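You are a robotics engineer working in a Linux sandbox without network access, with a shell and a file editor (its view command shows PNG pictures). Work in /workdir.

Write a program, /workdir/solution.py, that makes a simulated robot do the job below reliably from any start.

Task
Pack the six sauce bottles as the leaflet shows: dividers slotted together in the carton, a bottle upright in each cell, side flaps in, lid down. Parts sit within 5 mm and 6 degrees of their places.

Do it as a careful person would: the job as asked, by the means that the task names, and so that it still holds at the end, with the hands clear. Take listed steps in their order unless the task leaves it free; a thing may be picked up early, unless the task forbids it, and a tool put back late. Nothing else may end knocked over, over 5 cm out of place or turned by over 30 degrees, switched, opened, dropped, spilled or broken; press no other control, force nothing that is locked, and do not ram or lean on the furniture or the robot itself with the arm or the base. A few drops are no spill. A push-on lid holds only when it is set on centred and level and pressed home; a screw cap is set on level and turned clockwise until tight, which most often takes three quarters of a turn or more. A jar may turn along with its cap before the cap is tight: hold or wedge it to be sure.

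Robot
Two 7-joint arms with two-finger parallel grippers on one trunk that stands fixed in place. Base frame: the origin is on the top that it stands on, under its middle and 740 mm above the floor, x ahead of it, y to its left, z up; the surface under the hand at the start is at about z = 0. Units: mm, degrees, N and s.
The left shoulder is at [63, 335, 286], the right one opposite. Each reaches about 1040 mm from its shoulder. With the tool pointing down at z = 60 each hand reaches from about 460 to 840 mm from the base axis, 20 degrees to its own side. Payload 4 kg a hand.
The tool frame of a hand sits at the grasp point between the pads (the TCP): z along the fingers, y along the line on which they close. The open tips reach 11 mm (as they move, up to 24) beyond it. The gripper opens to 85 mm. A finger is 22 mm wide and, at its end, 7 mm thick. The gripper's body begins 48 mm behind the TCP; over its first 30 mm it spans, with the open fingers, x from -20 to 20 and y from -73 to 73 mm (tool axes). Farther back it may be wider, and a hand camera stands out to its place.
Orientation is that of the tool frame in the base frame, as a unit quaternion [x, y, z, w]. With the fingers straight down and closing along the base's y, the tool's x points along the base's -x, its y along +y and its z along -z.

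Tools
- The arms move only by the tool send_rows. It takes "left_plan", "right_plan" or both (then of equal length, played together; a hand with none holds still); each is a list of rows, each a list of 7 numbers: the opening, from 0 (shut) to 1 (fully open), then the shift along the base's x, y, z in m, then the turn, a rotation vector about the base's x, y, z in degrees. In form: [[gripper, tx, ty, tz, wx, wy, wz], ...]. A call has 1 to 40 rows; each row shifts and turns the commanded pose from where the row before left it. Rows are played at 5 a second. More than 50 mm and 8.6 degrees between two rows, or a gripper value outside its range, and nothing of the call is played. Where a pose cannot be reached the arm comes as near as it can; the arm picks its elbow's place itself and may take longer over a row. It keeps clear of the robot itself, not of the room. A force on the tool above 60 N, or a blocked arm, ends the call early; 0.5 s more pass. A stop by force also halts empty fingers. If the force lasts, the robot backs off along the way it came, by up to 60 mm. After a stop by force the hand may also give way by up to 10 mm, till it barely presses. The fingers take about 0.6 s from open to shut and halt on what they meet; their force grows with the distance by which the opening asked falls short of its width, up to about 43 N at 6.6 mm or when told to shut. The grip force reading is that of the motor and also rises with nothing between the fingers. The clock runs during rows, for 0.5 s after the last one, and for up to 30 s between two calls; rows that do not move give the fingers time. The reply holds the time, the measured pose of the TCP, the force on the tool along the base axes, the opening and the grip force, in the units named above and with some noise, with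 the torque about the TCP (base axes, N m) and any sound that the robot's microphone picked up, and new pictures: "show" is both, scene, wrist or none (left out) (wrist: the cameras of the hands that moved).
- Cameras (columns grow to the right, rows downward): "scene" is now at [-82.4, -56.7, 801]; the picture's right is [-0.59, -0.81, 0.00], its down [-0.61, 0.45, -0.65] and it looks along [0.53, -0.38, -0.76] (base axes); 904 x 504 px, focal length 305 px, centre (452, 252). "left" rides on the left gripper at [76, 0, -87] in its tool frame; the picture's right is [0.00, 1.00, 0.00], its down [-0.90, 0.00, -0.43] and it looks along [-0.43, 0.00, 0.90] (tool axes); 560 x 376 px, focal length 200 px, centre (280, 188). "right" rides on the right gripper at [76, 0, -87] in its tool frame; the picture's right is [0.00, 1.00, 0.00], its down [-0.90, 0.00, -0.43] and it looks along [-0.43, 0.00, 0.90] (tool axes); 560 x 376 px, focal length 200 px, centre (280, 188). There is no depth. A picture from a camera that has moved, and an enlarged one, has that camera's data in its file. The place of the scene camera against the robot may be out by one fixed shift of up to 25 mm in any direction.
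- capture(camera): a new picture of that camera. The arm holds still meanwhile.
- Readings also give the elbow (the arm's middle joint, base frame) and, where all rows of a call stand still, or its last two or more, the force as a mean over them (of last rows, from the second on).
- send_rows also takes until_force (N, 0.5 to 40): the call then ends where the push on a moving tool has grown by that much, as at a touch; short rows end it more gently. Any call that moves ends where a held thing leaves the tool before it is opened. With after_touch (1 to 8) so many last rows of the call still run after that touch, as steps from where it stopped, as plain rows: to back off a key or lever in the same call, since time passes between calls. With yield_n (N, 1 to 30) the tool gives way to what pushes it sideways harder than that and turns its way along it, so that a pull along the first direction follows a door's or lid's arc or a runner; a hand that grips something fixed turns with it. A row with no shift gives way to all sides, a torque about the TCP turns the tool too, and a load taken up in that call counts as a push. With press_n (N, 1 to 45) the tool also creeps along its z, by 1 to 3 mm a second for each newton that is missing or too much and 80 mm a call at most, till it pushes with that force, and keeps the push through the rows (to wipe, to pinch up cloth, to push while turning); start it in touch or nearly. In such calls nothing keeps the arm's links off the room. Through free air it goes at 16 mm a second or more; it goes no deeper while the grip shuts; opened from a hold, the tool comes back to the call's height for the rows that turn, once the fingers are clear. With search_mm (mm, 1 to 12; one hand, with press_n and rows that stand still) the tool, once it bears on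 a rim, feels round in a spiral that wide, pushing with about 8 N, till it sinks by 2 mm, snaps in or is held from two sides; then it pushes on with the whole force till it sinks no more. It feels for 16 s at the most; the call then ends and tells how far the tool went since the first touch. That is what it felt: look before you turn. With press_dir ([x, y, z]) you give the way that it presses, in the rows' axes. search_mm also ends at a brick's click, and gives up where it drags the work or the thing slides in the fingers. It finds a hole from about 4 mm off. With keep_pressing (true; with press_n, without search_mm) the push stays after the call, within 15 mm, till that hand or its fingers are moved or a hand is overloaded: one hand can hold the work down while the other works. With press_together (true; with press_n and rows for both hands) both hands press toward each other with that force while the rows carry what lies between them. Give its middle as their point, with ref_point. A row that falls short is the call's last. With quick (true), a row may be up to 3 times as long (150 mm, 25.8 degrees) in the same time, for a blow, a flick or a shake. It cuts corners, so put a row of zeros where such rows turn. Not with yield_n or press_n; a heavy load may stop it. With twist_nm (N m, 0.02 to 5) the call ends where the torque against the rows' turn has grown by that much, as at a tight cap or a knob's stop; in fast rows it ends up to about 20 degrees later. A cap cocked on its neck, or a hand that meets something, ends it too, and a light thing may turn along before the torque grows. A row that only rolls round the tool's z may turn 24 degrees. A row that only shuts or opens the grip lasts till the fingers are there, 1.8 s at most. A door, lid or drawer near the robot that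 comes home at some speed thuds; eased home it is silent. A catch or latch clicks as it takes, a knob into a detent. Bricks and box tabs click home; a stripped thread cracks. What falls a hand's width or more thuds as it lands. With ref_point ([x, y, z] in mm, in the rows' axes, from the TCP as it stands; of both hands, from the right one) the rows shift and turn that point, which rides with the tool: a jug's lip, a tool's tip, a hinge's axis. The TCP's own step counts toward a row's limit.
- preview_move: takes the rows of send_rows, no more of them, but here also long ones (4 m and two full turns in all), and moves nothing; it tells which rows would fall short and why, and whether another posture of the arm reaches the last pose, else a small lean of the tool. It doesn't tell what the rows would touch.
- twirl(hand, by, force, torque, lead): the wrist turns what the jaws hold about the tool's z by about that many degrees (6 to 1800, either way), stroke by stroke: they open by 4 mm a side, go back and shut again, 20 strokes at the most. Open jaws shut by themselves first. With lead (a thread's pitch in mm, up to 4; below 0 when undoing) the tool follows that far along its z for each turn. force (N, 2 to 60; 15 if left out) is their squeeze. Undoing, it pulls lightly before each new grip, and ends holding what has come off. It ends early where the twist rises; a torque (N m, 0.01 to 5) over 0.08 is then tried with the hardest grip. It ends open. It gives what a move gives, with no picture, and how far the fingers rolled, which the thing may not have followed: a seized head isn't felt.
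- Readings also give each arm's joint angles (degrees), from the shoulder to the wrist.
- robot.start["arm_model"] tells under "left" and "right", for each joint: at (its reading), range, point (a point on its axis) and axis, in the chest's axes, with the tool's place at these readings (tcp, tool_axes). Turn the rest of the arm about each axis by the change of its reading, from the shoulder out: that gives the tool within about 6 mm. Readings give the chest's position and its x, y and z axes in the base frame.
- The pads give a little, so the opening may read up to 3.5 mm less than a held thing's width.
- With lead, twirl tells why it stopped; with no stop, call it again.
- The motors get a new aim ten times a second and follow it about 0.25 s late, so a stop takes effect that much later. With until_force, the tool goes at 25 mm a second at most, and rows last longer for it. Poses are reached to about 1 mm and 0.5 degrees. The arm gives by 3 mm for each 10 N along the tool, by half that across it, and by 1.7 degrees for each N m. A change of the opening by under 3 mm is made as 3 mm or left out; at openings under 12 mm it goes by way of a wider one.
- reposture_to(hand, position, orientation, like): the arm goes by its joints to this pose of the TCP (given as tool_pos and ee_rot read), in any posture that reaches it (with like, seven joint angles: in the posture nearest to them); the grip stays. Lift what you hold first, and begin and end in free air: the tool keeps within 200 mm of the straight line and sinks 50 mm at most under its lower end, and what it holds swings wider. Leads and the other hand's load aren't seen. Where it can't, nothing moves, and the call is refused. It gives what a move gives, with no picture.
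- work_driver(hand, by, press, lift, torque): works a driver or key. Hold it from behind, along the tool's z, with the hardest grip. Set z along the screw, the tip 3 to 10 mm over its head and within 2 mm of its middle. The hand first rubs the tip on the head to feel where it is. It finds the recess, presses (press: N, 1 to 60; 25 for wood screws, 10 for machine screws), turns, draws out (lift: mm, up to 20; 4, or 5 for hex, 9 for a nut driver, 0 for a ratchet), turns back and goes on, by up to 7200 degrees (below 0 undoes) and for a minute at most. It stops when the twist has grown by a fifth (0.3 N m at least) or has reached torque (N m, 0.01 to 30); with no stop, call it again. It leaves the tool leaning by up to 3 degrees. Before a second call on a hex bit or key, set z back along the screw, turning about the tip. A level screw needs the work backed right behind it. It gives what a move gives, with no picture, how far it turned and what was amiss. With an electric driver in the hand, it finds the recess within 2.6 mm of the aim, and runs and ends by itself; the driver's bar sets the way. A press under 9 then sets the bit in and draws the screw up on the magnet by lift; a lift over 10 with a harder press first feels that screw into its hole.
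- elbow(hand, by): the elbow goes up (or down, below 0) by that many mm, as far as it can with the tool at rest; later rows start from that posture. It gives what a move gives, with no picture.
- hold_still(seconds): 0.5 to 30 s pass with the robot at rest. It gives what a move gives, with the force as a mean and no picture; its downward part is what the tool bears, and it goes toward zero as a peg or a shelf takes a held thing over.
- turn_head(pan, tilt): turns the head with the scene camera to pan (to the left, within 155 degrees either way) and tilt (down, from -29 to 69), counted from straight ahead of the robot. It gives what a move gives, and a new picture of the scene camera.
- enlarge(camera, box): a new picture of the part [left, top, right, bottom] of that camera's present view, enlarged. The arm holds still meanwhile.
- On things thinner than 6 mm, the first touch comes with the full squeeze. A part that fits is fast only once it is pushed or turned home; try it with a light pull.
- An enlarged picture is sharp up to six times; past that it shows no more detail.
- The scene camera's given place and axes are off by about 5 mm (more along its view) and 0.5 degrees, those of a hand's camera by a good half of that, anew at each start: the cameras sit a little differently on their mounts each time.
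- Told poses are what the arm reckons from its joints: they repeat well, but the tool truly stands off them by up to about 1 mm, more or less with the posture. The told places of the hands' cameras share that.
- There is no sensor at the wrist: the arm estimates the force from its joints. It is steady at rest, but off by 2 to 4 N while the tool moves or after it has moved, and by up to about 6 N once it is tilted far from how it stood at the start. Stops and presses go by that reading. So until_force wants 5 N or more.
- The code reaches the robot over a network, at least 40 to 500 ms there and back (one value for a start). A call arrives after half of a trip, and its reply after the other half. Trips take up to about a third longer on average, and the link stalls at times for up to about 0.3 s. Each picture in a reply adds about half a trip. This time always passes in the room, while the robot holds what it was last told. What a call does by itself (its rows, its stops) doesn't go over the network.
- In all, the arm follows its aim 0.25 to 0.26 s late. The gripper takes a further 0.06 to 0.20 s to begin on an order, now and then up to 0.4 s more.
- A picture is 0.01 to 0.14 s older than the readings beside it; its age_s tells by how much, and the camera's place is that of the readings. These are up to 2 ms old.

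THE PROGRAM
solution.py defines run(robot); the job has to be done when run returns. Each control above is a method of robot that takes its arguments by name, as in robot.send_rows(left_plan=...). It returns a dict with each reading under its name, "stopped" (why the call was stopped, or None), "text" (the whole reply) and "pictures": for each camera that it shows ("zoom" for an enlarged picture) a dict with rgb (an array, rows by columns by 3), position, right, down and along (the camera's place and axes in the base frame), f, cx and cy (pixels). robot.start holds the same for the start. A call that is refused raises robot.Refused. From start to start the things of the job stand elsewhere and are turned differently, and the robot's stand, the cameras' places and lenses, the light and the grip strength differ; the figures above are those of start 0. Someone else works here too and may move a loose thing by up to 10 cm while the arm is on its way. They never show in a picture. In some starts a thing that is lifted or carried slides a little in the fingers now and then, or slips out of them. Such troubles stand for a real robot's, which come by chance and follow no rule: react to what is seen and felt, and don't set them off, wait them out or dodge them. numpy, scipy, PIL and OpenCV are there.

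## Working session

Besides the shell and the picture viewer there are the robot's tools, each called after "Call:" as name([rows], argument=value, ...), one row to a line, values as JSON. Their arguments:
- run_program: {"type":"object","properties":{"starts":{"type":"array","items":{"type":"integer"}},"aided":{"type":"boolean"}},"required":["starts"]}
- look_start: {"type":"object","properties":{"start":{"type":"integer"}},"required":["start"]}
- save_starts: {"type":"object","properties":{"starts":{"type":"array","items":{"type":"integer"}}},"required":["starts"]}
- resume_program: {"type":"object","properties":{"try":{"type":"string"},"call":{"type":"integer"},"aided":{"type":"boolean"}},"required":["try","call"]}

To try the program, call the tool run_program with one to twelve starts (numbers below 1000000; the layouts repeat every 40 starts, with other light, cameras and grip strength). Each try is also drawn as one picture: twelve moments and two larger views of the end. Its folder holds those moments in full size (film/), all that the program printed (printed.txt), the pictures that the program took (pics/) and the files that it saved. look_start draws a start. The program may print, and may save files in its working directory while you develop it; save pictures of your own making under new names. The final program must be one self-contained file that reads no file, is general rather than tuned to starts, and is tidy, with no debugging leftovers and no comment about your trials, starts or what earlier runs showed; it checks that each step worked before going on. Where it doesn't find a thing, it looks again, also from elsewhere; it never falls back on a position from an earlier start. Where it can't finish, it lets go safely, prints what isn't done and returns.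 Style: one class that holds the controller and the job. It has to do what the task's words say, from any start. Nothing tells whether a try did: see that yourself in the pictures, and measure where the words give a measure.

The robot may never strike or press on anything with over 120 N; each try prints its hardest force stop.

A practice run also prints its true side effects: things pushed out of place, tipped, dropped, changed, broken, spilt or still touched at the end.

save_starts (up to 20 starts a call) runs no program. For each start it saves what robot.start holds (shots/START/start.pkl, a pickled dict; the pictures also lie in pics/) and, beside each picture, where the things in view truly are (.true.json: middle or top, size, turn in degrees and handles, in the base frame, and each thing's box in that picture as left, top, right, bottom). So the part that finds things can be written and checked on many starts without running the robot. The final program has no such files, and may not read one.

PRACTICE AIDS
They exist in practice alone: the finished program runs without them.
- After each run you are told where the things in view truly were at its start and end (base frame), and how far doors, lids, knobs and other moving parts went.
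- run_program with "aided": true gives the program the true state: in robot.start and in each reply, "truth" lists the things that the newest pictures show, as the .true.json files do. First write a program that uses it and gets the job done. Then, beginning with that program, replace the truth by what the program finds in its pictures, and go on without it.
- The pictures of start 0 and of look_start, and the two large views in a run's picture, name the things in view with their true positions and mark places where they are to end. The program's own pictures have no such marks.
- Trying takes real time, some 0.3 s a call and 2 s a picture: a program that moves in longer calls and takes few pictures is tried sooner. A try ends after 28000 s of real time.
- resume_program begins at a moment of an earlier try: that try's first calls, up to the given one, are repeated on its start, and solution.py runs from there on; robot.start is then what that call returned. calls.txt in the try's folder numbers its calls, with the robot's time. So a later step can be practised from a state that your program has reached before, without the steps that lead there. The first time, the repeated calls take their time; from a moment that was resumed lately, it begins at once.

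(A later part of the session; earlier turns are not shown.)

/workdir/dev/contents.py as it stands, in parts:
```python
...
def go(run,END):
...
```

```bash
cd /workdir; sed -n 850,1260p solution.py
```

```text
            self.move(way[1], way[0], speed=60)
            raise RuntimeError("the fingers missed a part" if arrived else "the fingers met something above a part")
        grasp = np.linalg.inv(foot) @ self.tool()
        grasp = self.frame(grasp[0, 3], 0, grasp[2, 3]) @ DOWN @ self.frame(ry=self.tilt(grasp))
        self.load = SimpleNamespace(grasp=grasp, boxes=boxes, width=width, way=way[:2], pick=self.tool())

    def take(self, foot, way, boxes, width):
        self.grip(foot, way, boxes, width)
        self.move(way[1], way[0], speed=60)

    def release(self, opening):
        self.load = None
        self.play(opening=opening, rest=4)

    def put_back(self):
        """Sets the held part down where it was taken, coming in higher since it may have slid."""
        load = self.load
        way = [self.above(pose, 20) for pose in load.way]
        self.travel(way[0])
        self.move(self.above(way[0], 20))
        self.move(*way, speed=60, rest=2)
        self.feel(load.pick, beyond=2)
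        self.release(load.width + 14)
        self.move(*way[::-1], speed=60)

    def set_down(self):
        """Sets the held bottle down on a free spot of the table."""
        for _ in range(3):
            foot = self.plan_stand(self.load.grasp, self.load.width, self.fenced()).foot
            self.travel(foot @ self.load.grasp)
            if not self.see_slip(self.look()):
                break
        self.move(self.above(foot @ self.load.grasp, 25), speed=120, rest=1)
        self.feel(foot @ self.load.grasp, beyond=6, speed=15)
        self.release(self.load.width + 14)
        if foot[2, 2] > 0.9:
            self.bottles.append(foot[:2, 3])
        else:
            self.fallen.append(foot)
        self.move(self.above(self.tool(), 70), speed=60)

    def at_seat(self, seat, height=0, *nudge):
        """The tool's pose that holds the load this high above a seat in the carton."""
        return self.standing(self.carton) @ seat @ self.frame(z=height) @ self.frame(*nudge) @ self.load.grasp

    def hover(self, plan):
        """Brings the load over its seat, looking at the carton on the way. Gives the last view."""
        if plan.merit < -5:
            self.put_back()
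            raise RuntimeError("the hand has no room to set the part in")
        self.travel(self.at_seat(plan.seat))
        self.see_carton()
        self.move(self.at_seat(plan.seat, 160), rest=2)
        return self.see_carton()

    def lower(self, seat, nudges):
        """Feels the load down to its seat. Where it catches, it is lifted and nudged; a nudge that frees it is kept."""
        height = self.feel(self.at_seat(seat), beyond=4)
        for nudge in nudges:
            if height > SLIDE:
                self.move(self.above(self.tool(), 4), self.at_seat(seat, height + 5, *nudge), speed=25)
                caught, height = height, self.feel(self.at_seat(seat, 0, *nudge), beyond=4, force=10)
                if height < caught - 8:
                    self.load.grasp = self.frame(*nudge) @ self.load.grasp
        return height <= SLIDE

    # ------------------------------------------------------------------ the job

    def pick_divider(self):
        index = self.seated
        plan = self.plan_divider(index)
        if plan.merit < -8:
            raise RuntimeError("the hand has no room at the next divider")
        over = self.divider_stand(self.rest, index) @ plan.turn @ plan.grasp
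        views = []
        for side in (-120, 120):
            if self.raised(over @ self.frame(y=side))[2, 3] > CRUISE + TIP:
                self.travel(over @ self.frame(y=side), opening=20)
                views.append(self.look())
        self.travel(self.frame(*plan.aside) @ over, opening=20)
        self.see_rest(views + [self.look()])
        self.move(self.frame(*plan.aside, 75) @ self.divider_stand(self.rest, index) @ plan.turn @ plan.grasp, rest=2)
        self.see_rest(views + [self.look()])
        foot = self.divider_stand(self.rest, index) @ plan.turn
        self.take(foot, self.way_down(foot @ plan.grasp, plan.aside), self.divider_boxes(np.eye(4), index), 3)

    def enter_divider(self, seat):
        """Dips the divider askew into the carton's mouth and turns it straight, so that its ends miss the rim.

        A divider that has moved in the fingers shoves the carton along as it turns, and the grasp is corrected by
        that: the long one, held over its middle, will have shifted, a short one will have swung. A short one that
        still wedges between the walls is tilted till it goes on.
        """
        skew = (0, 0, 0, 36 if self.seated else 30)
        self.move(self.at_seat(seat, 150, *skew), self.at_seat(seat, 138, *skew), speed=60)
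        if self.feel(self.at_seat(seat, 105, *skew), self.at_seat(seat, 100)) > 6:
            return False
        tilt = self.tilt(self.load.grasp)
        for _ in range(3):
            off, turned = self.see_shove(seat)
            swung, shifted = self.pivoted(self.load.grasp, -np.degrees(off / 76)), self.frame(-off) @ self.load.grasp
            self.load.grasp = swung if self.seated else shifted
            self.move(self.at_seat(seat, 100), speed=25)
            if abs(turned) < 1.5:
                break
        else:
            return False
        back = np.copysign(3, self.tilt(self.load.grasp) - tilt)
        nudges = [(0, 0, 0, 0, way * back) for way in (1, 1, -1, -1)] + [(2, 0), (-2, 0)]
        return not self.seated or self.lower(self.above(seat, 38), nudges)

    def pack_divider(self):
        if not self.load:
            self.pick_divider()
        nudges = [(1, 0), (-1, 0), (0, 0), (2, 1), (-2, -1), (0, 0, 0, 0, 2), (0, 0, 0, 0, -2), (1, -2), (-1, 2)]
        for _ in range(3):
            plan = self.plan_divider_seat(self.seated, self.load.grasp, self.obstacles())
            self.hover(plan)
            if self.enter_divider(plan.seat) and self.lower(plan.seat, nudges):
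                break
        else:
            self.put_back()
            raise RuntimeError("a divider does not go down to the carton's floor")
        if not self.seated and (shift := self.roomier_shift()).any():
            self.play(self.above(self.tool(), 2), self.frame(*shift, 2) @ self.tool(), speed=30)
            self.carton[:2] += (self.tool() - self.at_seat(plan.seat))[:2, 3]
        self.release(14)
        self.seated += 1
        self.rest[3] = 0
        self.rise()

    def straighten(self, index):
        """Pinches a short divider that stands askew and turns it back. Tells whether the hand had room for that."""
        seat = self.frame(*DIVIDERS[index].seat)
        skewed = seat @ self.frame(rz=self.skews[index])
        cloud = self.obstacles(lowest=88)
        grasps = [self.frame(rz=flip) @ self.pivoted(self.frame(offset, 0, 99) @ DOWN, tilt)
                  for tilt in (0, -8, 8, -16, 16, -24, 24) for offset in (-39, 39, -30, 30) for flip in (0, 180)]
        merits = [min(self.best([self.standing(self.carton) @ skewed], grasp, 12, cloud)[0], 4) for grasp in grasps]
        if max(merits) < -2:
            return False
        grasp = grasps[np.argmax(merits)]
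        self.travel(self.standing(self.carton) @ skewed @ grasp, opening=12)
        self.see_carton()
        pinch, straight = self.standing(self.carton) @ [skewed, seat] @ grasp
        self.move(self.above(pinch, 45), rest=1)
        if self.feel(pinch) < 5:
            self.move(opening=0, rest=4)
            self.play(straight, speed=8, rest=3)
            self.release(9)
        self.move(self.above(self.tool(), 45), speed=40)
        return True

    def straighten_dividers(self):
        for _ in range(4):
            self.see_contents()
            if not sum(self.straighten(index) for index, skew in self.skews.items() if abs(skew) > 2):
                break

    def rescue(self):
        """Takes up the fallen bottle that lies highest and sets it down where it can be gripped anew."""
        self.fallen.sort(key=lambda foot: foot[2, 3])
        foot = self.fallen.pop()
        views = self.circle(self.apply(foot, [0, 0, 50])[:2], (-135, -45, 45, 135))
        foot, likeness = self.bottle_near(self.apply(foot, [0, 0, CAP]), views)
        self.confirm(likeness, 1.2, "a fallen bottle")
        plan = self.plan_rescue(foot)
        if plan.merit < -8:
            raise RuntimeError("the hand cannot get at a fallen bottle")
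        self.travel(plan.way[0], opening=plan.width + 14)
        self.move(self.above(plan.way[0], 30), speed=120)
        self.take(plan.foot, plan.way, self.bottle_boxes(np.eye(4)), plan.width)
        self.set_down()

    def pick_bottle(self):
        for _ in range(4):
            if any(foot[2, 3] > 55 or not self.bottles for foot in self.fallen):
                self.rescue()
        if not self.skews:
            self.straighten_dividers()
        plans = []
        for spot in sorted(self.bottles, key=lambda spot: np.linalg.norm(spot - self.shoulder[:2])):
            plans.append(self.plan_bottle(spot))
            if plans[-1].merit > 1:
                break
        if not plans:
            raise RuntimeError("a bottle is nowhere to be seen")
        plan = max(plans, key=lambda plan: plan.merit)
        if plan.merit < -5:
            raise RuntimeError("the hand cannot get at a bottle")
        self.travel(self.frame(*plan.spot + plan.aside) @ plan.turn @ plan.grasp, opening=46)
        spot = self.see_cap(plan.spot, needed=self.setbacks < 2)
        self.move(self.frame(*spot + plan.aside, 50) @ plan.turn @ plan.grasp, rest=2)
        spot = self.see_cap(spot, needed=self.setbacks < 2)
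        self.bottles = [other for other in self.bottles if other is not plan.spot]
        foot = self.frame(*spot) @ plan.turn
        self.take(foot, self.way_down(foot @ plan.grasp, plan.aside), self.bottle_boxes(np.eye(4)), CAP_WIDTH)

    def leave_bottle(self, plan):
        self.release(34)
        self.rise()
        self.see_cap((self.standing(self.carton) @ plan.seat)[:2, 3])
        self.filled.append(plan.cell)

    def pack_bottle(self):
        if not self.load:
            self.pick_bottle()
        for attempt in range(4):
            plan = self.plan_cell(self.load.grasp, self.obstacles())
            if not self.see_slip(self.hover(plan)):
                self.move(self.at_seat(plan.seat, 135), speed=60)
                if self.lower(plan.seat, [(4, 0), (-4, 0), (0, 4), (0, -4)] if attempt else []):
                    self.leave_bottle(plan)
                    return
                self.skews = {}
        self.set_down()
        raise RuntimeError("a bottle does not go down into its cell")

    def reseat(self, cell):
        """Moves a packed bottle to the middle of its cell. Out of a narrowed cell it is taken and packed anew."""
        self.filled.remove(cell)
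        offset = self.offsets.pop(cell)
        cloud = self.obstacles()
        if self.setbacks % 2:  # rather brush a side flap, which gives way, than land on the rim again
            lengthwise = (cloud[:, :2] - self.carton[:2]) @ self.standing(self.carton)[:2, 0]
            cloud = np.concatenate([cloud[np.abs(lengthwise) < 89], self.surroundings()])
        grasp = self.cap_grasp(
            max(CAP_TILTS, key=lambda tilt: self.plan_cell(self.cap_grasp(tilt), cloud).merit - abs(tilt) / 20))
        plan = self.plan_cell(grasp, cloud)
        self.travel(self.standing(self.carton) @ plan.seat @ grasp, opening=34)
        self.see_carton()
        foot, halfway = (self.standing(self.carton) @ self.frame(*shift) @ plan.seat
                         for shift in (offset, np.clip(offset / 2, -1.5, 1.5)))
        self.move(self.above(halfway @ grasp, 60))
        self.grip(foot, self.way_down(halfway @ grasp, (0, 0)), self.bottle_boxes(np.eye(4)), CAP_WIDTH)
        self.move(self.at_seat(plan.seat, 4), speed=15, rest=2)
        if cell in self.narrowed():
            self.move(self.at_seat(plan.seat, 120), speed=50)
            self.set_down()
            self.skews = {}
            self.pack_bottle()
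        else:
            self.lower(plan.seat, [])
            self.leave_bottle(plan)

    def centre_bottles(self):
        while self.free_cells():
            self.pack_bottle()
        self.see_contents()
        for _ in range(4):
            if self.astray():
                self.reseat(self.astray()[0])
                self.see_contents()

    def pinch_lid(self):
        self.move(opening=0, rest=5)
        if not 1.5 < self.width() < 6:
            self.release(50)
            raise RuntimeError("the fingers missed the lid")

    def work_crease(self):
        """Swings the open lid to and fro between the fingers, since a fresh crease would not let it stay down."""
        cloud = self.surroundings()

        def astride(angles, heading, swing, lean, offset):
            attitude = self.frame(rz=self.carton[2], rx=lean) @ self.frame(ry=swing) @ self.frame(z=8, rz=heading)
            return [self.frame(*self.apply(self.lid_frame(self.carton, angle), [offset, 0, 100])) @ attitude @ DOWN
                    for angle in angles]

        def rate(choice):
            path = astride([self.carton[3], *SWING], *choice)
            return self.merit([self.above(path[0], 60), *path], 50, cloud) - np.abs(choice[1:]) @ (0.1, 0.2, 0.03)

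        choice = max(itertools.product((0, 180), (0, -15, 15, -30, 30), (0, -10, 10), (0, -45, 45)), key=rate)
        self.travel(*astride([self.carton[3]], *choice), opening=50)
        self.see_carton()
        self.move(*astride(np.linspace(self.carton[3], 115, 3), *choice), speed=50)
        for angles in [SWING[:1]] + [SWING, SWING[::-1]] * 16:
            self.move(*astride(angles, *choice), opening=34, rest=3)
        self.move(*astride([115, 90 - choice[2]], *choice), speed=80, rest=1)
        self.pinch_lid()
        self.move(*astride([105, 120], *choice), opening=34, speed=40, rest=1)
        self.move(self.above(self.tool(), 50), speed=50)
        self.worked = True
        self.see_hinges(self.circle(self.carton[:2], [-45, 45]))

    def fold_flap(self, side):
        """Sweeps a side flap inward with the shut fingers and holds it flat while the crease sets."""
        hinge = self.apply(self.standing(self.carton), [side * 70, 0, 0]) - self.shoulder
        radial = np.degrees(np.arctan2(hinge[1], hinge[0])) - self.carton[2]
        cloud = self.obstacles()
        plans = []
        for lean, heading in itertools.product((0, 8, 16, 24, 32), range(0, 360, 90)):
            attitude = self.frame(rz=radial, ry=lean) @ self.frame(rz=heading - radial) @ DOWN
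            corner = np.abs(attitude[2, :2]) @ (11, 7)
            path = [self.frame(side * x, -10, z + corner) @ attitude @ self.frame(z=-TIP)
                    for x, z in ((142, 175), (142, 127), (125, 127), (102, 137), (85, 137), (68, 131), (62, 114))]
            merit = self.merit(self.standing(self.carton) @ path, 0, cloud[cloud[:, 2] > 158])
            plans.append((merit - lean / 8 - heading % 180 / 90, path))
        path = max(plans, key=lambda plan: plan[0])[1]
        self.travel(self.standing(self.carton) @ path[0], opening=0)
        self.see_carton()
        path = self.standing(self.carton) @ path
        self.move(path[0])
        self.move(*path[1:-1], speed=50)
        if self.feel(path[-1], force=10) > 6:
            raise RuntimeError("a side flap does not fold flat")
        self.reading = self.robot.hold_still(seconds=8)
        self.move(self.above(self.tool(), 20), speed=20)
        self.carton[4 + (side > 0)] = 36
        self.see_hinges(self.circle(self.carton[:2], [0]))

    def lid_poses(self, heading, swing, lean, offset):
        """The tool's poses by the lid's angle: pinching its edge, and pushing on its back with the open fingers."""
        def pinching(angle):
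            return (self.lid_frame(self.carton, angle) @ self.frame(offset, 0, 104, ry=swing)
                    @ self.frame(rz=heading) @ DOWN)

        def pushing(angle):
            attitude = self.frame(rz=self.carton[2], rx=-lean * (1 - angle / 60)) @ self.frame(ry=swing)
            touch = self.apply(self.lid_frame(self.carton, angle), [offset, 1.5, 100])
            return self.frame(*touch) @ attitude @ self.frame(-11 * np.sign(swing), -20, 21, heading) @ DOWN

        return pinching, pushing

    def close_lid(self):
        """Eases the lid over the sprung-back flaps by its edge, then presses it flat while the crease sets."""
        cloud = self.surroundings()

        def astride(pinching):
            return self.frame(*(pinching(self.carton[3]) - pinching(90))[:3, 3]) @ pinching(90)

        def rate(choice):
            pinching, pushing = self.lid_poses(*choice)
            path = [self.above(astride(pinching), 60), astride(pinching), pinching(90), pinching(66),
                    pushing(55), pushing(30), pushing(0)]
            return self.merit(path, 40, cloud) - np.abs(choice[1:]) @ (0.1, 0.05, 0.03)

        choices = itertools.product((0, 180), (0, -15, 15, -30, 30), (0, 20), (0, -45, 45))
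        pinching, pushing = self.lid_poses(*max(choices, key=rate))
        self.travel(astride(pinching), opening=50)
        self.see_carton()
        if self.carton[3] > 55:
            self.move(astride(pinching), pinching(90), speed=50)
            self.pinch_lid()
            thickness = self.width()
            angle, deadline = 90, self.reading["t"] + 300
            while angle > 66 and self.reading["t"] < deadline:
                step = int(self.width() < thickness + 1.5)  # wait while the flaps' resistance pries the fingers open
                self.play(pinching(angle - step), start=pinching(angle), rest=1 if step else 10)
                angle -= step
            self.play(self.frame(*self.lid_frame(self.carton, angle)[:3, 1] * -5) @ pinching(angle), opening=14, rest=2)
            self.play(pushing(55), opening=40, speed=50)
        self.move(*[pushing(angle) for angle in range(55, 0, -10)], opening=40, speed=50)
        self.feel(pushing(-4), force=10, speed=5)
        self.reading = self.robot.hold_still(seconds=10)
        flat = (self.tool() - pushing(0))[2, 3] < 6
        self.move(*[pushing(angle) for angle in (10, 20, 30, 40)], speed=12)
        self.carton[3:] = 5, 1, 1
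        if not flat:
            raise RuntimeError("the lid does not go flat")
        self.see_hinges(self.circle(self.carton[:2], [-45, 45]))

    def achieve(self, done, step, *arguments):
        """Repeats a step until it has worked; after each setback the hand rises and looks at everything anew."""
        for self.setbacks in range(7):
            try:
                if self.setbacks:
                    self.survey()
                if not done():
                    step(*arguments)
                if done():
                    return True
            except (RuntimeError, self.robot.Refused) as trouble:
                print(f"Setback: {trouble}")
        return False

    def withdraw(self):
        try:
            if self.load:
                self.put_back()
            self.travel(self.station(-20))
        except (RuntimeError, self.robot.Refused) as trouble:
            print(f"The hand could not withdraw: {trouble}")

    def run(self):
        steps = [("parking the left arm", lambda: self.reading["left_tool_pos"][1] > self.left_shoulder[1] + 250,
                  self.park_left),
                 ("finding the parts", lambda: self.rest is not None, self.survey)]
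        steps += [(f"divider {count}", lambda count=count: self.seated >= count, self.pack_divider)
                  for count in range(1, len(DIVIDERS) + 1)]
        steps += [(f"bottle {count}", lambda count=count: len(self.filled) >= count, self.pack_bottle)
                  for count in range(1, len(CELLS) + 1)]
        steps += [("centring the bottles", lambda: not self.astray(), self.centre_bottles),
                  ("working the lid's crease", lambda: self.worked, self.work_crease),
                  ("first side flap", lambda: self.carton[4] < 70, self.fold_flap, -1),
                  ("second side flap", lambda: self.carton[5] < 70, self.fold_flap, 1),
                  ("lid", lambda: self.carton[3] < 4, self.close_lid)]
        while steps and self.achieve(*steps[0][1:]):
            steps.pop(0)
        self.withdraw()
        if steps:
            print("Not done: " + ", ".join(step[0] for step in steps))
        else:
            print("The bottles are packed, the side flaps are in and the lid is down.")


def run(robot):
    BottlePacker(robot).run()
```

Call:
run_program(starts=[492,493,494,495,496,497,498,499,500,501,502,503])

```text
start 492: the program ran to its end; ended at 1032 s after 474 calls; force stops 0; side effects: none; picture: runs/058_start492/film.png
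truly, at the start (base frame, mm): bottle carton middle [255.0, -555.0, 57.0], turned 90.0 degrees; long divider middle [296.0, -817.0, 50.0], turned 167.0 degrees; short divider middle [306.0, -773.0, 50.0], turned 167.0 degrees; short divider middle [316.0, -729.0, 50.0], turned 167.0 degrees; sauce bottle middle [345.0, -309.0, 52.0], turned 175.0 degrees; sauce bottle middle [485.0, -436.0, 52.0], turned -124.0 degrees; sauce bottle middle [373.0, -141.0, 52.0], turned 86.0 degrees; sauce bottle middle [47.0, -225.0, 52.0], turned 3.0 degrees; sauce bottle middle [262.0, -299.0, 52.0], turned -15.0 degrees; sauce bottle middle [247.0, -392.0, 52.0], turned 155.0 degrees; bottle carton lid middle [175.0, -555.0, 169.0], turned to 112.0 degrees (shut 0.0, open 170.0); bottle carton first side flap middle [254.0, -653.0, 132.0], turned to 118.0 degrees (shut 0.0, open 170.0); bottle carton second side flap middle [256.0, -458.0, 132.0], turned to 118.0 degrees (shut 0.0, open 170.0); leaflet middle [-16.0, -663.0, 133.0], turned 91.0 degrees; divider rest middle [306.0, -773.0, 12.0], turned 77.0 degrees; orange t-shirt middle [290.0, 136.0, 28.0], its own corners (two of the hem, then the upper outer ends) [[353.0, 118.0, 2.0], [324.0, 205.0, 2.0], [294.0, 232.0, 1.0], [334.0, 54.0, 1.0]], the middle of its top edge [190.0, 157.0, 2.0], 20% lying open
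truly, at the end (base frame, mm): bottle carton middle [266.0, -556.0, 57.0], turned 88.0 degrees; sauce bottle middle [294.0, -614.0, 55.0], turned 53.0 degrees; sauce bottle middle [237.0, -612.0, 55.0], turned -170.0 degrees; sauce bottle middle [239.0, -497.0, 55.0], turned 98.0 degrees; bottle carton second side flap middle [268.0, -491.0, 112.0], turned to 0.5 degrees (shut 0.0, open 170.0); bottle carton lid middle [266.0, -556.0, 116.0], turned to 0.0 degrees (shut 0.0, open 170.0)
truly, parts that move: bottle carton lid turns from 0 (shut) to 170 (open) degrees: 112 at the start, -0 to 134.7 on the way, 0 at the end; bottle carton first side flap turns from 0 (shut) to 170 (open) degrees: 118 at the start, 0.5 to 118.6 on the way, 0.5 at the end; bottle carton second side flap turns from 0 (shut) to 170 (open) degrees: 118 at the start, -0 to 118.6 on the way, 0.5 at the end
Setback: a part slipped out of the fingers
Setback: a part slipped out of the fingers
The bottles are packed, the side flaps are in and the lid is down.

start 493: the program ran to its end; ended at 895 s after 374 calls; force stops 0; side effects: none; picture: runs/058_start493/film.png
truly, at the start (base frame, mm): bottle carton middle [389.0, -528.0, 57.0], turned 84.0 degrees; long divider middle [391.0, -760.0, 50.0], turned -156.0 degrees; short divider middle [373.0, -719.0, 50.0], turned -156.0 degrees; short divider middle [356.0, -678.0, 50.0], turned -156.0 degrees; sauce bottle middle [520.0, -579.0, 52.0], turned 151.0 degrees; sauce bottle middle [539.0, -342.0, 52.0], turned 150.0 degrees; sauce bottle middle [285.0, -269.0, 52.0], turned -59.0 degrees; sauce bottle middle [403.0, -257.0, 52.0], turned 175.0 degrees; sauce bottle middle [540.0, -191.0, 52.0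], turned -72.0 degrees; sauce bottle middle [175.0, -365.0, 52.0], turned -74.0 degrees; leaflet middle [120.0, -713.0, 133.0], turned 77.0 degrees; bottle carton first side flap middle [380.0, -625.0, 132.0], turned to 118.0 degrees (shut 0.0, open 170.0); bottle carton lid middle [310.0, -521.0, 169.0], turned to 112.0 degrees (shut 0.0, open 170.0); divider rest middle [373.0, -719.0, 12.0], turned 114.0 degrees; orange t-shirt middle [340.0, 86.0, 28.0], its own corners (two of the hem, then the upper outer ends) [[403.0, 68.0, 2.0], [374.0, 155.0, 2.0], [344.0, 182.0, 1.0], [384.0, 4.0, 1.0]], the middle of its top edge [240.0, 107.0, 2.0], 20% lying open; bottle carton second side flap middle [398.0, -431.0, 132.0], turned to 118.0 degrees (shut 0.0, open 170.0)
truly, at the end (base frame, mm): bottle carton middle [394.0, -530.0, 57.0], turned 84.0 degrees; sauce bottle middle [416.0, -589.0, 55.0], turned 24.0 degrees; sauce bottle middle [422.0, -534.0, 55.0], turned 154.0 degrees; sauce bottle middle [370.0, -470.0, 55.0], turned -33.0 degrees; bottle carton lid middle [394.0, -530.0, 116.0], turned to 0.0 degrees (shut 0.0, open 170.0)
truly, parts that move: bottle carton first side flap turns from 0 (shut) to 170 (open) degrees: 118 at the start, 0.5 to 118.6 on the way, 0.5 at the end; bottle carton lid turns from 0 (shut) to 170 (open) degrees: 112 at the start, -0 to 134.4 on the way, 0 at the end; bottle carton second side flap turns from 0 (shut) to 170 (open) degrees: 118 at the start, -0 to 118.6 on the way, 0.5 at the end
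The bottles are packed, the side flaps are in and the lid is down.

start 494: the program ran to its end; ended at 1227 s after 508 calls; force stops 0; side effects: none; picture: runs/058_start494/film.png
truly, at the start (base frame, mm): bottle carton middle [424.0, -394.0, 57.0], turned 155.0 degrees; long divider middle [479.0, -640.0, 50.0], turned 169.0 degrees; short divider middle [487.0, -596.0, 50.0], turned 169.0 degrees; short divider middle [495.0, -552.0, 50.0], turned 169.0 degrees; sauce bottle middle [235.0, -27.0, 52.0], turned -93.0 degrees; sauce bottle middle [351.0, -54.0, 52.0], turned -126.0 degrees; sauce bottle middle [502.0, -246.0, 52.0], turned 11.0 degrees; sauce bottle middle [505.0, -73.0, 52.0], turned -5.0 degrees; sauce bottle middle [172.0, -257.0, 52.0], turned 100.0 degrees; sauce bottle middle [339.0, -227.0, 52.0], turned 6.0 degrees; bottle carton lid middle [391.0, -467.0, 169.0], turned to 112.0 degrees (shut 0.0, open 170.0); bottle carton second side flap middle [336.0, -353.0, 132.0], turned to 118.0 degrees (shut 0.0, open 170.0); bottle carton first side flap middle [513.0, -435.0, 132.0], turned to 118.0 degrees (shut 0.0, open 170.0); divider rest middle [487.0, -596.0, 12.0], turned 79.0 degrees; leaflet middle [61.0, -617.0, 133.0], turned 92.0 degrees
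truly, at the end (base frame, mm): bottle carton middle [427.0, -390.0, 57.0], turned 154.0 degrees; long divider middle [428.0, -390.0, 45.0], turned 154.0 degrees; short divider middle [454.0, -403.0, 45.0], turned -115.0 degrees; short divider middle [402.0, -377.0, 45.0], turned -116.0 degrees; sauce bottle middle [387.0, -338.0, 55.0], turned -148.0 degrees; sauce bottle middle [438.0, -363.0, 55.0], turned -151.0 degrees; sauce bottle middle [362.0, -391.0, 55.0], turned -90.0 degrees; sauce bottle middle [470.0, -440.0, 55.0], turned -166.0 degrees; sauce bottle middle [493.0, -388.0, 55.0], turned -79.0 degrees; bottle carton lid middle [427.0, -390.0, 116.0], turned to 0.0 degrees (shut 0.0, open 170.0); bottle carton first side flap middle [485.0, -417.0, 112.0], turned to 0.5 degrees (shut 0.0, open 170.0); bottle carton second side flap middle [369.0, -362.0, 112.0], turned to 0.5 degrees (shut 0.0, open 170.0)
truly, parts that move: bottle carton lid turns from 0 (shut) to 170 (open) degrees: 112 at the start, -0 to 135.3 on the way, 0 at the end; bottle carton second side flap turns from 0 (shut) to 170 (open) degrees: 118 at the start, -0 to 118.8 on the way, 0.5 at the end; bottle carton first side flap turns from 0 (shut) to 170 (open) degrees: 118 at the start, 0.1 to 119.5 on the way, 0.5 at the end
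Setback: the fingers met something above a part
Setback: the fingers met something above a part
Setback: the fingers met something above a part
The bottles are packed, the side flaps are in and the lid is down.

start 495: the program ran to its end; ended at 804 s after 374 calls; force stops 0; side effects: none; picture: runs/058_start495/film.png
truly, at the start (base frame, mm): bottle carton middle [446.0, -319.0, 57.0], turned 55.0 degrees; long divider middle [660.0, -425.0, 50.0], turned -149.0 degrees; short divider middle [637.0, -387.0, 50.0], turned -149.0 degrees; short divider middle [613.0, -348.0, 50.0], turned -149.0 degrees; sauce bottle middle [211.0, -265.0, 52.0], turned -109.0 degrees; sauce bottle middle [410.0, -107.0, 52.0], turned -178.0 degrees; sauce bottle middle [206.0, 123.0, 52.0], turned 94.0 degrees; sauce bottle middle [301.0, 31.0, 52.0], turned 140.0 degrees; sauce bottle middle [158.0, 4.0, 52.0], turned -118.0 degrees; sauce bottle middle [162.0, -137.0, 52.0], turned 103.0 degrees; bottle carton second side flap middle [502.0, -239.0, 132.0], turned to 118.0 degrees (shut 0.0, open 170.0); bottle carton first side flap middle [391.0, -400.0, 132.0], turned to 118.0 degrees (shut 0.0, open 170.0); bottle carton lid middle [381.0, -274.0, 169.0], turned to 112.0 degrees (shut 0.0, open 170.0); leaflet middle [406.0, -632.0, 133.0], turned 145.0 degrees; divider rest middle [637.0, -387.0, 12.0], turned 121.0 degrees
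truly, at the end (base frame, mm): bottle carton middle [454.0, -325.0, 57.0], turned 54.0 degrees; long divider middle [454.0, -326.0, 45.0], turned -126.0 degrees; short divider middle [438.0, -349.0, 45.0], turned 145.0 degrees; short divider middle [471.0, -302.0, 45.0], turned 144.0 degrees; sauce bottle middle [512.0, -296.0, 55.0], turned -153.0 degrees; bottle carton lid middle [454.0, -325.0, 116.0], turned to 0.0 degrees (shut 0.0, open 170.0); bottle carton second side flap middle [492.0, -273.0, 112.0], turned to 0.5 degrees (shut 0.0, open 170.0); leaflet middle [406.0, -632.0, 133.0], turned 145.0 degrees
truly, parts that move: bottle carton second side flap turns from 0 (shut) to 170 (open) degrees: 118 at the start, 0.5 to 119 on the way, 0.5 at the end; bottle carton first side flap turns from 0 (shut) to 170 (open) degrees: 118 at the start, 0.5 to 119 on the way, 0.5 at the end; bottle carton lid turns from 0 (shut) to 170 (open) degrees: 112 at the start, -0 to 134.7 on the way, 0 at the end
The bottles are packed, the side flaps are in and the lid is down.

start 496: the program ran to its end; ended at 1174 s after 505 calls; force stops 0; side effects: none; picture: runs/058_start496/film.png
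truly, at the start (base frame, mm): bottle carton middle [447.0, -572.0, 57.0], turned -110.0 degrees; long divider middle [473.0, -808.0, 50.0], turned 179.0 degrees; short divider middle [474.0, -763.0, 50.0], turned 179.0 degrees; short divider middle [474.0, -718.0, 50.0], turned 179.0 degrees; sauce bottle middle [339.0, -407.0, 52.0], turned 151.0 degrees; sauce bottle middle [388.0, -211.0, 52.0], turned -66.0 degrees; sauce bottle middle [536.0, -352.0, 52.0], turned 126.0 degrees; sauce bottle middle [297.0, -291.0, 52.0], turned 145.0 degrees; sauce bottle middle [166.0, -327.0, 52.0], turned -167.0 degrees; sauce bottle middle [431.0, -396.0, 52.0], turned 157.0 degrees; bottle carton lid middle [523.0, -599.0, 169.0], turned to 112.0 degrees (shut 0.0, open 170.0); bottle carton second side flap middle [414.0, -663.0, 132.0], turned to 118.0 degrees (shut 0.0, open 170.0); bottle carton first side flap middle [480.0, -480.0, 132.0], turned to 118.0 degrees (shut 0.0, open 170.0); orange t-shirt middle [340.0, 86.0, 28.0], its own corners (two of the hem, then the upper outer ends) [[403.0, 68.0, 2.0], [374.0, 155.0, 2.0], [344.0, 182.0, 1.0], [384.0, 4.0, 1.0]], the middle of its top edge [240.0, 107.0, 2.0], 20% lying open; divider rest middle [474.0, -763.0, 12.0], turned 89.0 degrees; leaflet middle [94.0, -674.0, 133.0], turned 99.0 degrees
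truly, at the end (base frame, mm): bottle carton middle [424.0, -540.0, 57.0], turned -111.0 degrees; sauce bottle middle [377.0, -582.0, 55.0], turned 86.0 degrees; sauce bottle middle [397.0, -529.0, 55.0], turned -102.0 degrees; sauce bottle middle [432.0, -603.0, 55.0], turned 138.0 degrees; sauce bottle middle [418.0, -475.0, 55.0], turned 170.0 degrees; sauce bottle middle [472.0, -496.0, 55.0], turned -74.0 degrees; bottle carton first side flap middle [447.0, -479.0, 112.0], turned to 0.5 degrees (shut 0.0, open 170.0); bottle carton lid middle [424.0, -540.0, 116.0], turned to 0.0 degrees (shut 0.0, open 170.0)
truly, parts that move: bottle carton lid turns from 0 (shut) to 170 (open) degrees: 112 at the start, -0 to 135.4 on the way, 0 at the end; bottle carton second side flap turns from 0 (shut) to 170 (open) degrees: 118 at the start, 0 to 118.6 on the way, 0.5 at the end; bottle carton first side flap turns from 0 (shut) to 170 (open) degrees: 118 at the start, 0.1 to 119.3 on the way, 0.5 at the end
Setback: the fingers met something above a part
Setback: a part slipped out of the fingers
Setback: a part slipped out of the fingers
The bottles are packed, the side flaps are in and the lid is down.

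start 497: the program ran to its end; ended at 1001 s after 423 calls; force stops 0; side effects: none; picture: runs/058_start497/film.png
truly, at the start (base frame, mm): bottle carton middle [246.0, -376.0, 57.0], turned -85.0 degrees; long divider middle [283.0, -640.0, 50.0], turned -150.0 degrees; short divider middle [261.0, -601.0, 50.0], turned -150.0 degrees; short divider middle [239.0, -562.0, 50.0], turned -150.0 degrees; sauce bottle middle [398.0, -464.0, 52.0], turned -122.0 degrees; sauce bottle middle [409.0, -42.0, 52.0], turned 62.0 degrees; sauce bottle middle [424.0, -372.0, 52.0], turned -145.0 degrees; sauce bottle middle [499.0, -174.0, 52.0], turned -14.0 degrees; sauce bottle middle [313.0, -195.0, 52.0], turned -152.0 degrees; sauce bottle middle [419.0, -296.0, 52.0], turned -1.0 degrees; bottle carton second side flap middle [254.0, -473.0, 132.0], turned to 118.0 degrees (shut 0.0, open 170.0); leaflet middle [-2.0, -647.0, 133.0], turned 96.0 degrees; divider rest middle [261.0, -601.0, 12.0], turned 120.0 degrees; bottle carton lid middle [325.0, -369.0, 169.0], turned to 112.0 degrees (shut 0.0, open 170.0); bottle carton first side flap middle [237.0, -279.0, 132.0], turned to 118.0 degrees (shut 0.0, open 170.0); orange t-shirt middle [290.0, 236.0, 28.0], its own corners (two of the hem, then the upper outer ends) [[353.0, 218.0, 2.0], [324.0, 305.0, 2.0], [294.0, 332.0, 1.0], [334.0, 154.0, 1.0]], the middle of its top edge [190.0, 257.0, 2.0], 20% lying open
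truly, at the end (base frame, mm): bottle carton middle [233.0, -383.0, 57.0], turned -89.0 degrees; sauce bottle middle [203.0, -326.0, 55.0], turned -105.0 degrees; sauce bottle middle [263.0, -439.0, 55.0], turned -117.0 degrees; sauce bottle middle [205.0, -441.0, 55.0], turned -175.0 degrees; sauce bottle middle [261.0, -324.0, 55.0], turned -89.0 degrees; sauce bottle middle [262.0, -383.0, 55.0], turned -1.0 degrees; sauce bottle middle [204.0, -384.0, 55.0], turned -120.0 degrees; bottle carton lid middle [233.0, -383.0, 116.0], turned to 0.0 degrees (shut 0.0, open 170.0)
truly, parts that move: bottle carton second side flap turns from 0 (shut) to 170 (open) degrees: 118 at the start, 0.5 to 121.4 on the way, 0.5 at the end; bottle carton lid turns from 0 (shut) to 170 (open) degrees: 112 at the start, -0 to 135.7 on the way, 0 at the end; bottle carton first side flap turns from 0 (shut) to 170 (open) degrees: 118 at the start, 0.4 to 132 on the way, 0.5 at the end
Setback: the carton is not where it was
The bottles are packed, the side flaps are in and the lid is down.

start 498: the program ran to its end; ended at 905 s after 425 calls; force stops 0; side effects: none; picture: runs/058_start498/film.png
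truly, at the start (base frame, mm): bottle carton middle [282.0, -130.0, 57.0], turned 73.0 degrees; long divider middle [270.0, -392.0, 50.0], turned -155.0 degrees; short divider middle [251.0, -351.0, 50.0], turned -155.0 degrees; short divider middle [232.0, -311.0, 50.0], turned -155.0 degrees; sauce bottle middle [74.0, 217.0, 52.0], turned -5.0 degrees; sauce bottle middle [339.0, 138.0, 52.0], turned -119.0 degrees; sauce bottle middle [204.0, 286.0, 52.0], turned -53.0 degrees; sauce bottle middle [245.0, 24.0, 52.0], turned -61.0 degrees; sauce bottle middle [135.0, -49.0, 52.0], turned -86.0 degrees; sauce bottle middle [192.0, 143.0, 52.0], turned -35.0 degrees; bottle carton first side flap middle [253.0, -223.0, 132.0], turned to 118.0 degrees (shut 0.0, open 170.0); bottle carton second side flap middle [311.0, -37.0, 132.0], turned to 118.0 degrees (shut 0.0, open 170.0); bottle carton lid middle [206.0, -106.0, 169.0], turned to 112.0 degrees (shut 0.0, open 170.0); divider rest middle [251.0, -351.0, 12.0], turned 115.0 degrees
truly, at the end (base frame, mm): bottle carton middle [288.0, -131.0, 57.0], turned 72.0 degrees; sauce bottle middle [315.0, -140.0, 55.0], turned -152.0 degrees; sauce bottle middle [297.0, -196.0, 55.0], turned -109.0 degrees
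truly, parts that move: bottle carton first side flap turns from 0 (shut) to 170 (open) degrees: 118 at the start, 0.2 to 118.9 on the way, 0.5 at the end; bottle carton second side flap turns from 0 (shut) to 170 (open) degrees: 118 at the start, 0.1 to 118.9 on the way, 0.5 at the end; bottle carton lid turns from 0 (shut) to 170 (open) degrees: 112 at the start, -0 to 134.8 on the way, 0 at the end
Setback: a part slipped out of the fingers
The bottles are packed, the side flaps are in and the lid is down.

start 499: the program ran to its end; ended at 1041 s after 381 calls; force stops 0; side effects: none; picture: runs/058_start499/film.png
truly, at the start (base frame, mm): bottle carton middle [205.0, -195.0, 57.0], turned -72.0 degrees; long divider middle [254.0, -454.0, 50.0], turned -153.0 degrees; short divider middle [233.0, -414.0, 50.0], turned -153.0 degrees; short divider middle [213.0, -374.0, 50.0], turned -153.0 degrees; sauce bottle middle [274.0, 67.0, 52.0], turned 124.0 degrees; sauce bottle middle [409.0, 5.0, 52.0], turned 150.0 degrees; sauce bottle middle [80.0, 182.0, 52.0], turned -112.0 degrees; sauce bottle middle [286.0, 168.0, 52.0], turned 111.0 degrees; sauce bottle middle [372.0, -186.0, 52.0], turned -10.0 degrees; sauce bottle middle [158.0, 37.0, 52.0], turned -120.0 degrees; bottle carton lid middle [281.0, -171.0, 169.0], turned to 112.0 degrees (shut 0.0, open 170.0); bottle carton first side flap middle [176.0, -103.0, 132.0], turned to 118.0 degrees (shut 0.0, open 170.0); bottle carton second side flap middle [235.0, -288.0, 132.0], turned to 118.0 degrees (shut 0.0, open 170.0); divider rest middle [233.0, -414.0, 12.0], turned 117.0 degrees
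truly, at the end (base frame, mm): bottle carton middle [216.0, -196.0, 57.0], turned -73.0 degrees; long divider middle [216.0, -195.0, 45.0], turned -73.0 degrees; short divider middle [207.0, -168.0, 45.0], turned -162.0 degrees; sauce bottle middle [190.0, -204.0, 55.0], turned -145.0 degrees; sauce bottle middle [172.0, -149.0, 55.0], turned -178.0 degrees; sauce bottle middle [260.0, -242.0, 55.0], turned 23.0 degrees; sauce bottle middle [207.0, -259.0, 55.0], turned 82.0 degrees
truly, parts that move: bottle carton lid turns from 0 (shut) to 170 (open) degrees: 112 at the start, -0 to 134.8 on the way, 0 at the end; bottle carton first side flap turns from 0 (shut) to 170 (open) degrees: 118 at the start, -0 to 121.4 on the way, 0.5 at the end; bottle carton second side flap turns from 0 (shut) to 170 (open) degrees: 118 at the start, 0.5 to 123 on the way, 0.5 at the end
The bottles are packed, the side flaps are in and the lid is down.

start 500: the program ran to its end; ended at 884 s after 379 calls; force stops 0; side effects: none; picture: runs/058_start500/film.png
truly, at the start (base frame, mm): bottle carton middle [243.0, -345.0, 57.0], turned -88.0 degrees; long divider middle [268.0, -678.0, 50.0], turned -146.0 degrees; short divider middle [242.0, -641.0, 50.0], turned -146.0 degrees; short divider middle [217.0, -603.0, 50.0], turned -146.0 degrees; sauce bottle middle [330.0, -485.0, 52.0], turned -73.0 degrees; sauce bottle middle [249.0, -135.0, 52.0], turned 161.0 degrees; sauce bottle middle [356.0, -154.0, 52.0], turned 107.0 degrees; sauce bottle middle [286.0, -20.0, 52.0], turned 164.0 degrees; sauce bottle middle [437.0, -284.0, 52.0], turned -8.0 degrees; sauce bottle middle [112.0, -151.0, 52.0], turned -48.0 degrees; leaflet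 middle [23.0, -624.0, 133.0], turned 87.0 degrees; divider rest middle [242.0, -641.0, 12.0], turned 124.0 degrees; bottle carton second side flap middle [246.0, -442.0, 132.0], turned to 118.0 degrees (shut 0.0, open 170.0); bottle carton lid middle [323.0, -343.0, 169.0], turned to 112.0 degrees (shut 0.0, open 170.0); bottle carton first side flap middle [240.0, -248.0, 132.0], turned to 118.0 degrees (shut 0.0, open 170.0)
truly, at the end (base frame, mm): bottle carton middle [230.0, -347.0, 57.0], turned -95.0 degrees; sauce bottle middle [260.0, -350.0, 55.0], turned -93.0 degrees; sauce bottle middle [255.0, -406.0, 55.0], turned -59.0 degrees; bottle carton lid middle [230.0, -347.0, 116.0], turned to 0.0 degrees (shut 0.0, open 170.0)
truly, parts that move: bottle carton second side flap turns from 0 (shut) to 170 (open) degrees: 118 at the start, 0.5 to 123.6 on the way, 0.5 at the end; bottle carton lid turns from 0 (shut) to 170 (open) degrees: 112 at the start, -0 to 135 on the way, 0 at the end; bottle carton first side flap turns from 0 (shut) to 170 (open) degrees: 118 at the start, 0.5 to 120.6 on the way, 0.5 at the end
The bottles are packed, the side flaps are in and the lid is down.

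start 501: the program ran to its end; ended at 797 s after 378 calls; force stops 0; side effects: none; picture: runs/058_start501/film.png
truly, at the start (base frame, mm): bottle carton middle [309.0, -604.0, 57.0], turned -63.0 degrees; long divider middle [306.0, -861.0, 50.0], turned 161.0 degrees; short divider middle [321.0, -818.0, 50.0], turned 161.0 degrees; short divider middle [336.0, -776.0, 50.0], turned 161.0 degrees; sauce bottle middle [172.0, -216.0, 52.0], turned -135.0 degrees; sauce bottle middle [271.0, -401.0, 52.0], turned -82.0 degrees; sauce bottle middle [406.0, -365.0, 52.0], turned -52.0 degrees; sauce bottle middle [401.0, -169.0, 52.0], turned 130.0 degrees; sauce bottle middle [182.0, -377.0, 52.0], turned -22.0 degrees; sauce bottle middle [286.0, -326.0, 52.0], turned -170.0 degrees; bottle carton first side flap middle [264.0, -517.0, 132.0], turned to 118.0 degrees (shut 0.0, open 170.0); bottle carton second side flap middle [354.0, -690.0, 132.0], turned to 118.0 degrees (shut 0.0, open 170.0); bottle carton lid middle [380.0, -567.0, 169.0], turned to 112.0 degrees (shut 0.0, open 170.0); leaflet middle [-15.0, -647.0, 133.0], turned 77.0 degrees; divider rest middle [321.0, -818.0, 12.0], turned 71.0 degrees; orange t-shirt middle [240.0, 86.0, 28.0], its own corners (two of the hem, then the upper outer ends) [[303.0, 68.0, 2.0], [274.0, 155.0, 2.0], [244.0, 182.0, 1.0], [284.0, 4.0, 1.0]], the middle of its top edge [140.0, 107.0, 2.0], 20% lying open
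truly, at the end (base frame, mm): bottle carton middle [305.0, -608.0, 57.0], turned -63.0 degrees; sauce bottle middle [306.0, -544.0, 55.0], turned 110.0 degrees; sauce bottle middle [358.0, -646.0, 55.0], turned 171.0 degrees; bottle carton first side flap middle [276.0, -550.0, 112.0], turned to 0.5 degrees (shut 0.0, open 170.0); bottle carton lid middle [305.0, -608.0, 116.0], turned to 0.0 degrees (shut 0.0, open 170.0)
truly, parts that move: bottle carton first side flap turns from 0 (shut) to 170 (open) degrees: 118 at the start, 0.5 to 118.6 on the way, 0.5 at the end; bottle carton second side flap turns from 0 (shut) to 170 (open) degrees: 118 at the start, -0 to 118.6 on the way, 0.5 at the end; bottle carton lid turns from 0 (shut) to 170 (open) degrees: 112 at the start, -0 to 135 on the way, 0 at the end
The bottles are packed, the side flaps are in and the lid is down.

start 502: the program ran to its end; ended at 1001 s after 380 calls; force stops 0; side effects: none; picture: runs/058_start502/film.png
truly, at the start (base frame, mm): bottle carton middle [424.0, -504.0, 57.0], turned -149.0 degrees; long divider middle [344.0, -738.0, 50.0], turned 157.0 degrees; short divider middle [361.0, -697.0, 50.0], turned 157.0 degrees; short divider middle [379.0, -655.0, 50.0], turned 157.0 degrees; sauce bottle middle [380.0, -314.0, 52.0], turned 77.0 degrees; sauce bottle middle [483.0, -82.0, 52.0], turned -92.0 degrees; sauce bottle middle [493.0, -277.0, 52.0], turned -111.0 degrees; sauce bottle middle [416.0, -202.0, 52.0], turned -88.0 degrees; sauce bottle middle [260.0, -233.0, 52.0], turned -110.0 degrees; sauce bottle middle [175.0, -62.0, 52.0], turned -34.0 degrees; leaflet middle [90.0, -683.0, 133.0], turned 73.0 degrees; bottle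 carton second side flap middle [341.0, -554.0, 132.0], turned to 118.0 degrees (shut 0.0, open 170.0); bottle carton lid middle [465.0, -572.0, 169.0], turned to 112.0 degrees (shut 0.0, open 170.0); divider rest middle [361.0, -697.0, 12.0], turned 67.0 degrees; orange t-shirt middle [340.0, 186.0, 28.0], its own corners (two of the hem, then the upper outer ends) [[403.0, 168.0, 2.0], [374.0, 255.0, 2.0], [344.0, 282.0, 1.0], [384.0, 104.0, 1.0]], the middle of its top edge [240.0, 207.0, 2.0], 20% lying open
truly, at the end (base frame, mm): bottle carton middle [431.0, -482.0, 57.0], turned -149.0 degrees; sauce bottle middle [415.0, -458.0, 55.0], turned 63.0 degrees; sauce bottle middle [496.0, -478.0, 55.0], turned -76.0 degrees; sauce bottle middle [394.0, -536.0, 55.0], turned -154.0 degrees; sauce bottle middle [367.0, -487.0, 55.0], turned 138.0 degrees; sauce bottle middle [446.0, -508.0, 55.0], turned -19.0 degrees; bottle carton lid middle [431.0, -482.0, 116.0], turned to 0.0 degrees (shut 0.0, open 170.0); bottle carton first side flap middle [487.0, -449.0, 112.0], turned to 0.5 degrees (shut 0.0, open 170.0)
truly, parts that move: bottle carton second side flap turns from 0 (shut) to 170 (open) degrees: 118 at the start, 0.3 to 118.9 on the way, 0.5 at the end; bottle carton lid turns from 0 (shut) to 170 (open) degrees: 112 at the start, -0 to 134.6 on the way, 0 at the end; bottle carton first side flap turns from 0 (shut) to 170 (open) degrees: 118 at the start, 0.1 to 118.5 on the way, 0.5 at the end
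The bottles are packed, the side flaps are in and the lid is down.

start 503: the program ran to its end; ended at 891 s after 380 calls; force stops 0; side effects: none; picture: runs/058_start503/film.png
truly, at the start (base frame, mm): bottle carton middle [350.0, -510.0, 57.0], turned -104.0 degrees; long divider middle [363.0, -829.0, 50.0], turned -176.0 degrees; short divider middle [360.0, -784.0, 50.0], turned -176.0 degrees; short divider middle [357.0, -739.0, 50.0], turned -176.0 degrees; sauce bottle middle [214.0, -470.0, 52.0], turned -95.0 degrees; sauce bottle middle [427.0, -201.0, 52.0], turned 46.0 degrees; sauce bottle middle [57.0, -146.0, 52.0], turned -66.0 degrees; sauce bottle middle [402.0, -367.0, 52.0], turned 1.0 degrees; sauce bottle middle [211.0, -380.0, 52.0], turned -147.0 degrees; sauce bottle middle [203.0, -133.0, 52.0], turned -14.0 degrees; bottle carton second side flap middle [328.0, -604.0, 132.0], turned to 118.0 degrees (shut 0.0, open 170.0); leaflet middle [1.0, -635.0, 133.0], turned 78.0 degrees; divider rest middle [360.0, -784.0, 12.0], turned 94.0 degrees; bottle carton lid middle [428.0, -528.0, 169.0], turned to 112.0 degrees (shut 0.0, open 170.0); orange t-shirt middle [240.0, 86.0, 28.0], its own corners (two of the hem, then the upper outer ends) [[303.0, 68.0, 2.0], [274.0, 155.0, 2.0], [244.0, 182.0, 1.0], [284.0, 4.0, 1.0]], the middle of its top edge [140.0, 107.0, 2.0], 20% lying open; bottle carton first side flap middle [373.0, -415.0, 132.0], turned to 118.0 degrees (shut 0.0, open 170.0)
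truly, at the end (base frame, mm): bottle carton middle [344.0, -509.0, 57.0], turned -105.0 degrees; sauce bottle middle [387.0, -461.0, 55.0], turned 136.0 degrees; sauce bottle middle [358.0, -570.0, 55.0], turned 44.0 degrees; bottle carton first side flap middle [361.0, -446.0, 112.0], turned to 0.5 degrees (shut 0.0, open 170.0); bottle carton lid middle [344.0, -509.0, 116.0], turned to 0.0 degrees (shut 0.0, open 170.0)
truly, parts that move: bottle carton second side flap turns from 0 (shut) to 170 (open) degrees: 118 at the start, 0.5 to 118.8 on the way, 0.5 at the end; bottle carton lid turns from 0 (shut) to 170 (open) degrees: 112 at the start, -0 to 134.8 on the way, 0 at the end; bottle carton first side flap turns from 0 (shut) to 170 (open) degrees: 118 at the start, 0.5 to 118.8 on the way, 0.5 at the end
The bottles are packed, the side flaps are in and the lid is down.
```

```bash
cd /workdir/dev; cat meas.py; ls ../runs/058_start494; python3 -c "
import contents
contents.go('058',{492:(266,-556,88),493:(394,-530,84),494:(427,-390,154),495:(454,-325,54),496:(424,-540,-111),497:(233,-383,-89),498:(288,-131,72),499:(216,-196,-73),500:(230,-347,-95),501:(305,-608,-63),502:(431,-482,-149),503:(344,-509,-105)})
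"
```

```text
import numpy as np
CELLS=np.array([(-58,29),(58,29),(0,29),(-58,-29),(58,-29),(0,-29)])
def show(D):
  for s,(c,bs,ds) in D.items():
    a=np.radians(c[2]); R=np.array([[np.cos(a),-np.sin(a)],[np.sin(a),np.cos(a)]])
    o=['%.1f'%np.linalg.norm(CELLS-(np.array(b)-c[:2])@R,axis=1).min() for b in bs]
    d=['%.1fmm/%.0fdeg'%(np.linalg.norm(np.array([(0,0),(29,0),(-29,0)])-(np.array(x[:2])-c[:2])@R,axis=1).min(),(x[2]-c[2]+45)%90-45) for x in ds]
    print(s,'bottles',*o,'| dividers',*d)
if __name__=='__main__': show({
400:((353,-522,83),[(332,-463),(380,-526),(388,-467),(323,-520),(316,-575),(374,-583)],[(353,-522,83)]),
401:((341,-538,69),[(294,-582),(368,-548),(336,-474),(391,-494)],[]),
402:((312,-531,79),[(294,-469),(329,-594),(273,-581),(341,-538),(352,-481)],[]),
403:((241,-503,93),[(208,-448),(271,-560),(270,-500),(215,-563)],[]),
404:((323,-416,100),[(342,-353),(285,-363),(351,-412),(304,-478),(362,-467),(294,-420)],[(319,-387,-171)]),
405:((459,-471,178),[(401,-499),(515,-501),(516,-444),(458,-501),(401,-442),(458,-442)],[]),
406:((383,-384,-101),[(423,-334),(402,-445),(367,-323),(354,-381),(343,-435)],[(388,-356,-10),(377,-412,-11)]),
407:((473,-495,28),[(511,-444),(487,-520),(408,-497),(459,-468),(434,-547),(537,-494)],[]),
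408:((345,-456,22),[(387,-408),(356,-482),(410,-462),(302,-504),(280,-451)],[]),
409:((226,62,-11),[],[(225,62,169)]),
410:((265,-385,-99),[(304,-333),(286,-447),(294,-390),(236,-383),(230,-439)],[(261,-414,-8)]),
411:((318,-326,83),[(298,-265),(341,-388),(355,-272),(283,-379)],[(318,-327,-97),(315,-355,174),(321,-298,174)])})
calls.txt
film
film.png
pics
printed.txt
solution.py
492 fit 0.85 bottles 3.2 1.1 1.4 1.1 0.0 0.7 skews 0 0
493 fit 0.90 bottles 2.5 1.5 1.1 1.6 0.7 0.5 skews 1 0
494 fit 0.85 bottles 2.8 0.0 3.2 0.7 1.1 1.5 skews 0 0
495 fit 0.98 bottles 3.0 1.1 1.1 0.5 2.1 1.6 skews 0 0
496 fit 0.86 bottles 0.0 3.4 2.5 1.0 2.0 0.5 skews 0 0
497 fit 0.94 bottles 0.7 2.5 0.7 0.7 0.5 0.0 skews 0 -1
498 fit 0.92 bottles 0.7 1.4 0.7 1.0 0.5 0.5 skews -1 0
499 fit 0.89 bottles 1.6 1.0 1.1 1.0 3.0 2.2 skews 2 1
500 fit 0.97 bottles 3.0 1.8 1.5 1.0 3.0 1.4 skews 0 0
501 fit 0.91 bottles 1.1 1.6 1.0 0.5 1.5 1.6 skews 0 0
502 fit 0.89 bottles 0.7 2.1 0.5 1.4 0.7 1.6 skews 0 -1
503 fit 0.98 bottles 1.1 2.5 1.0 1.5 2.9 0.5 skews -1 0
```

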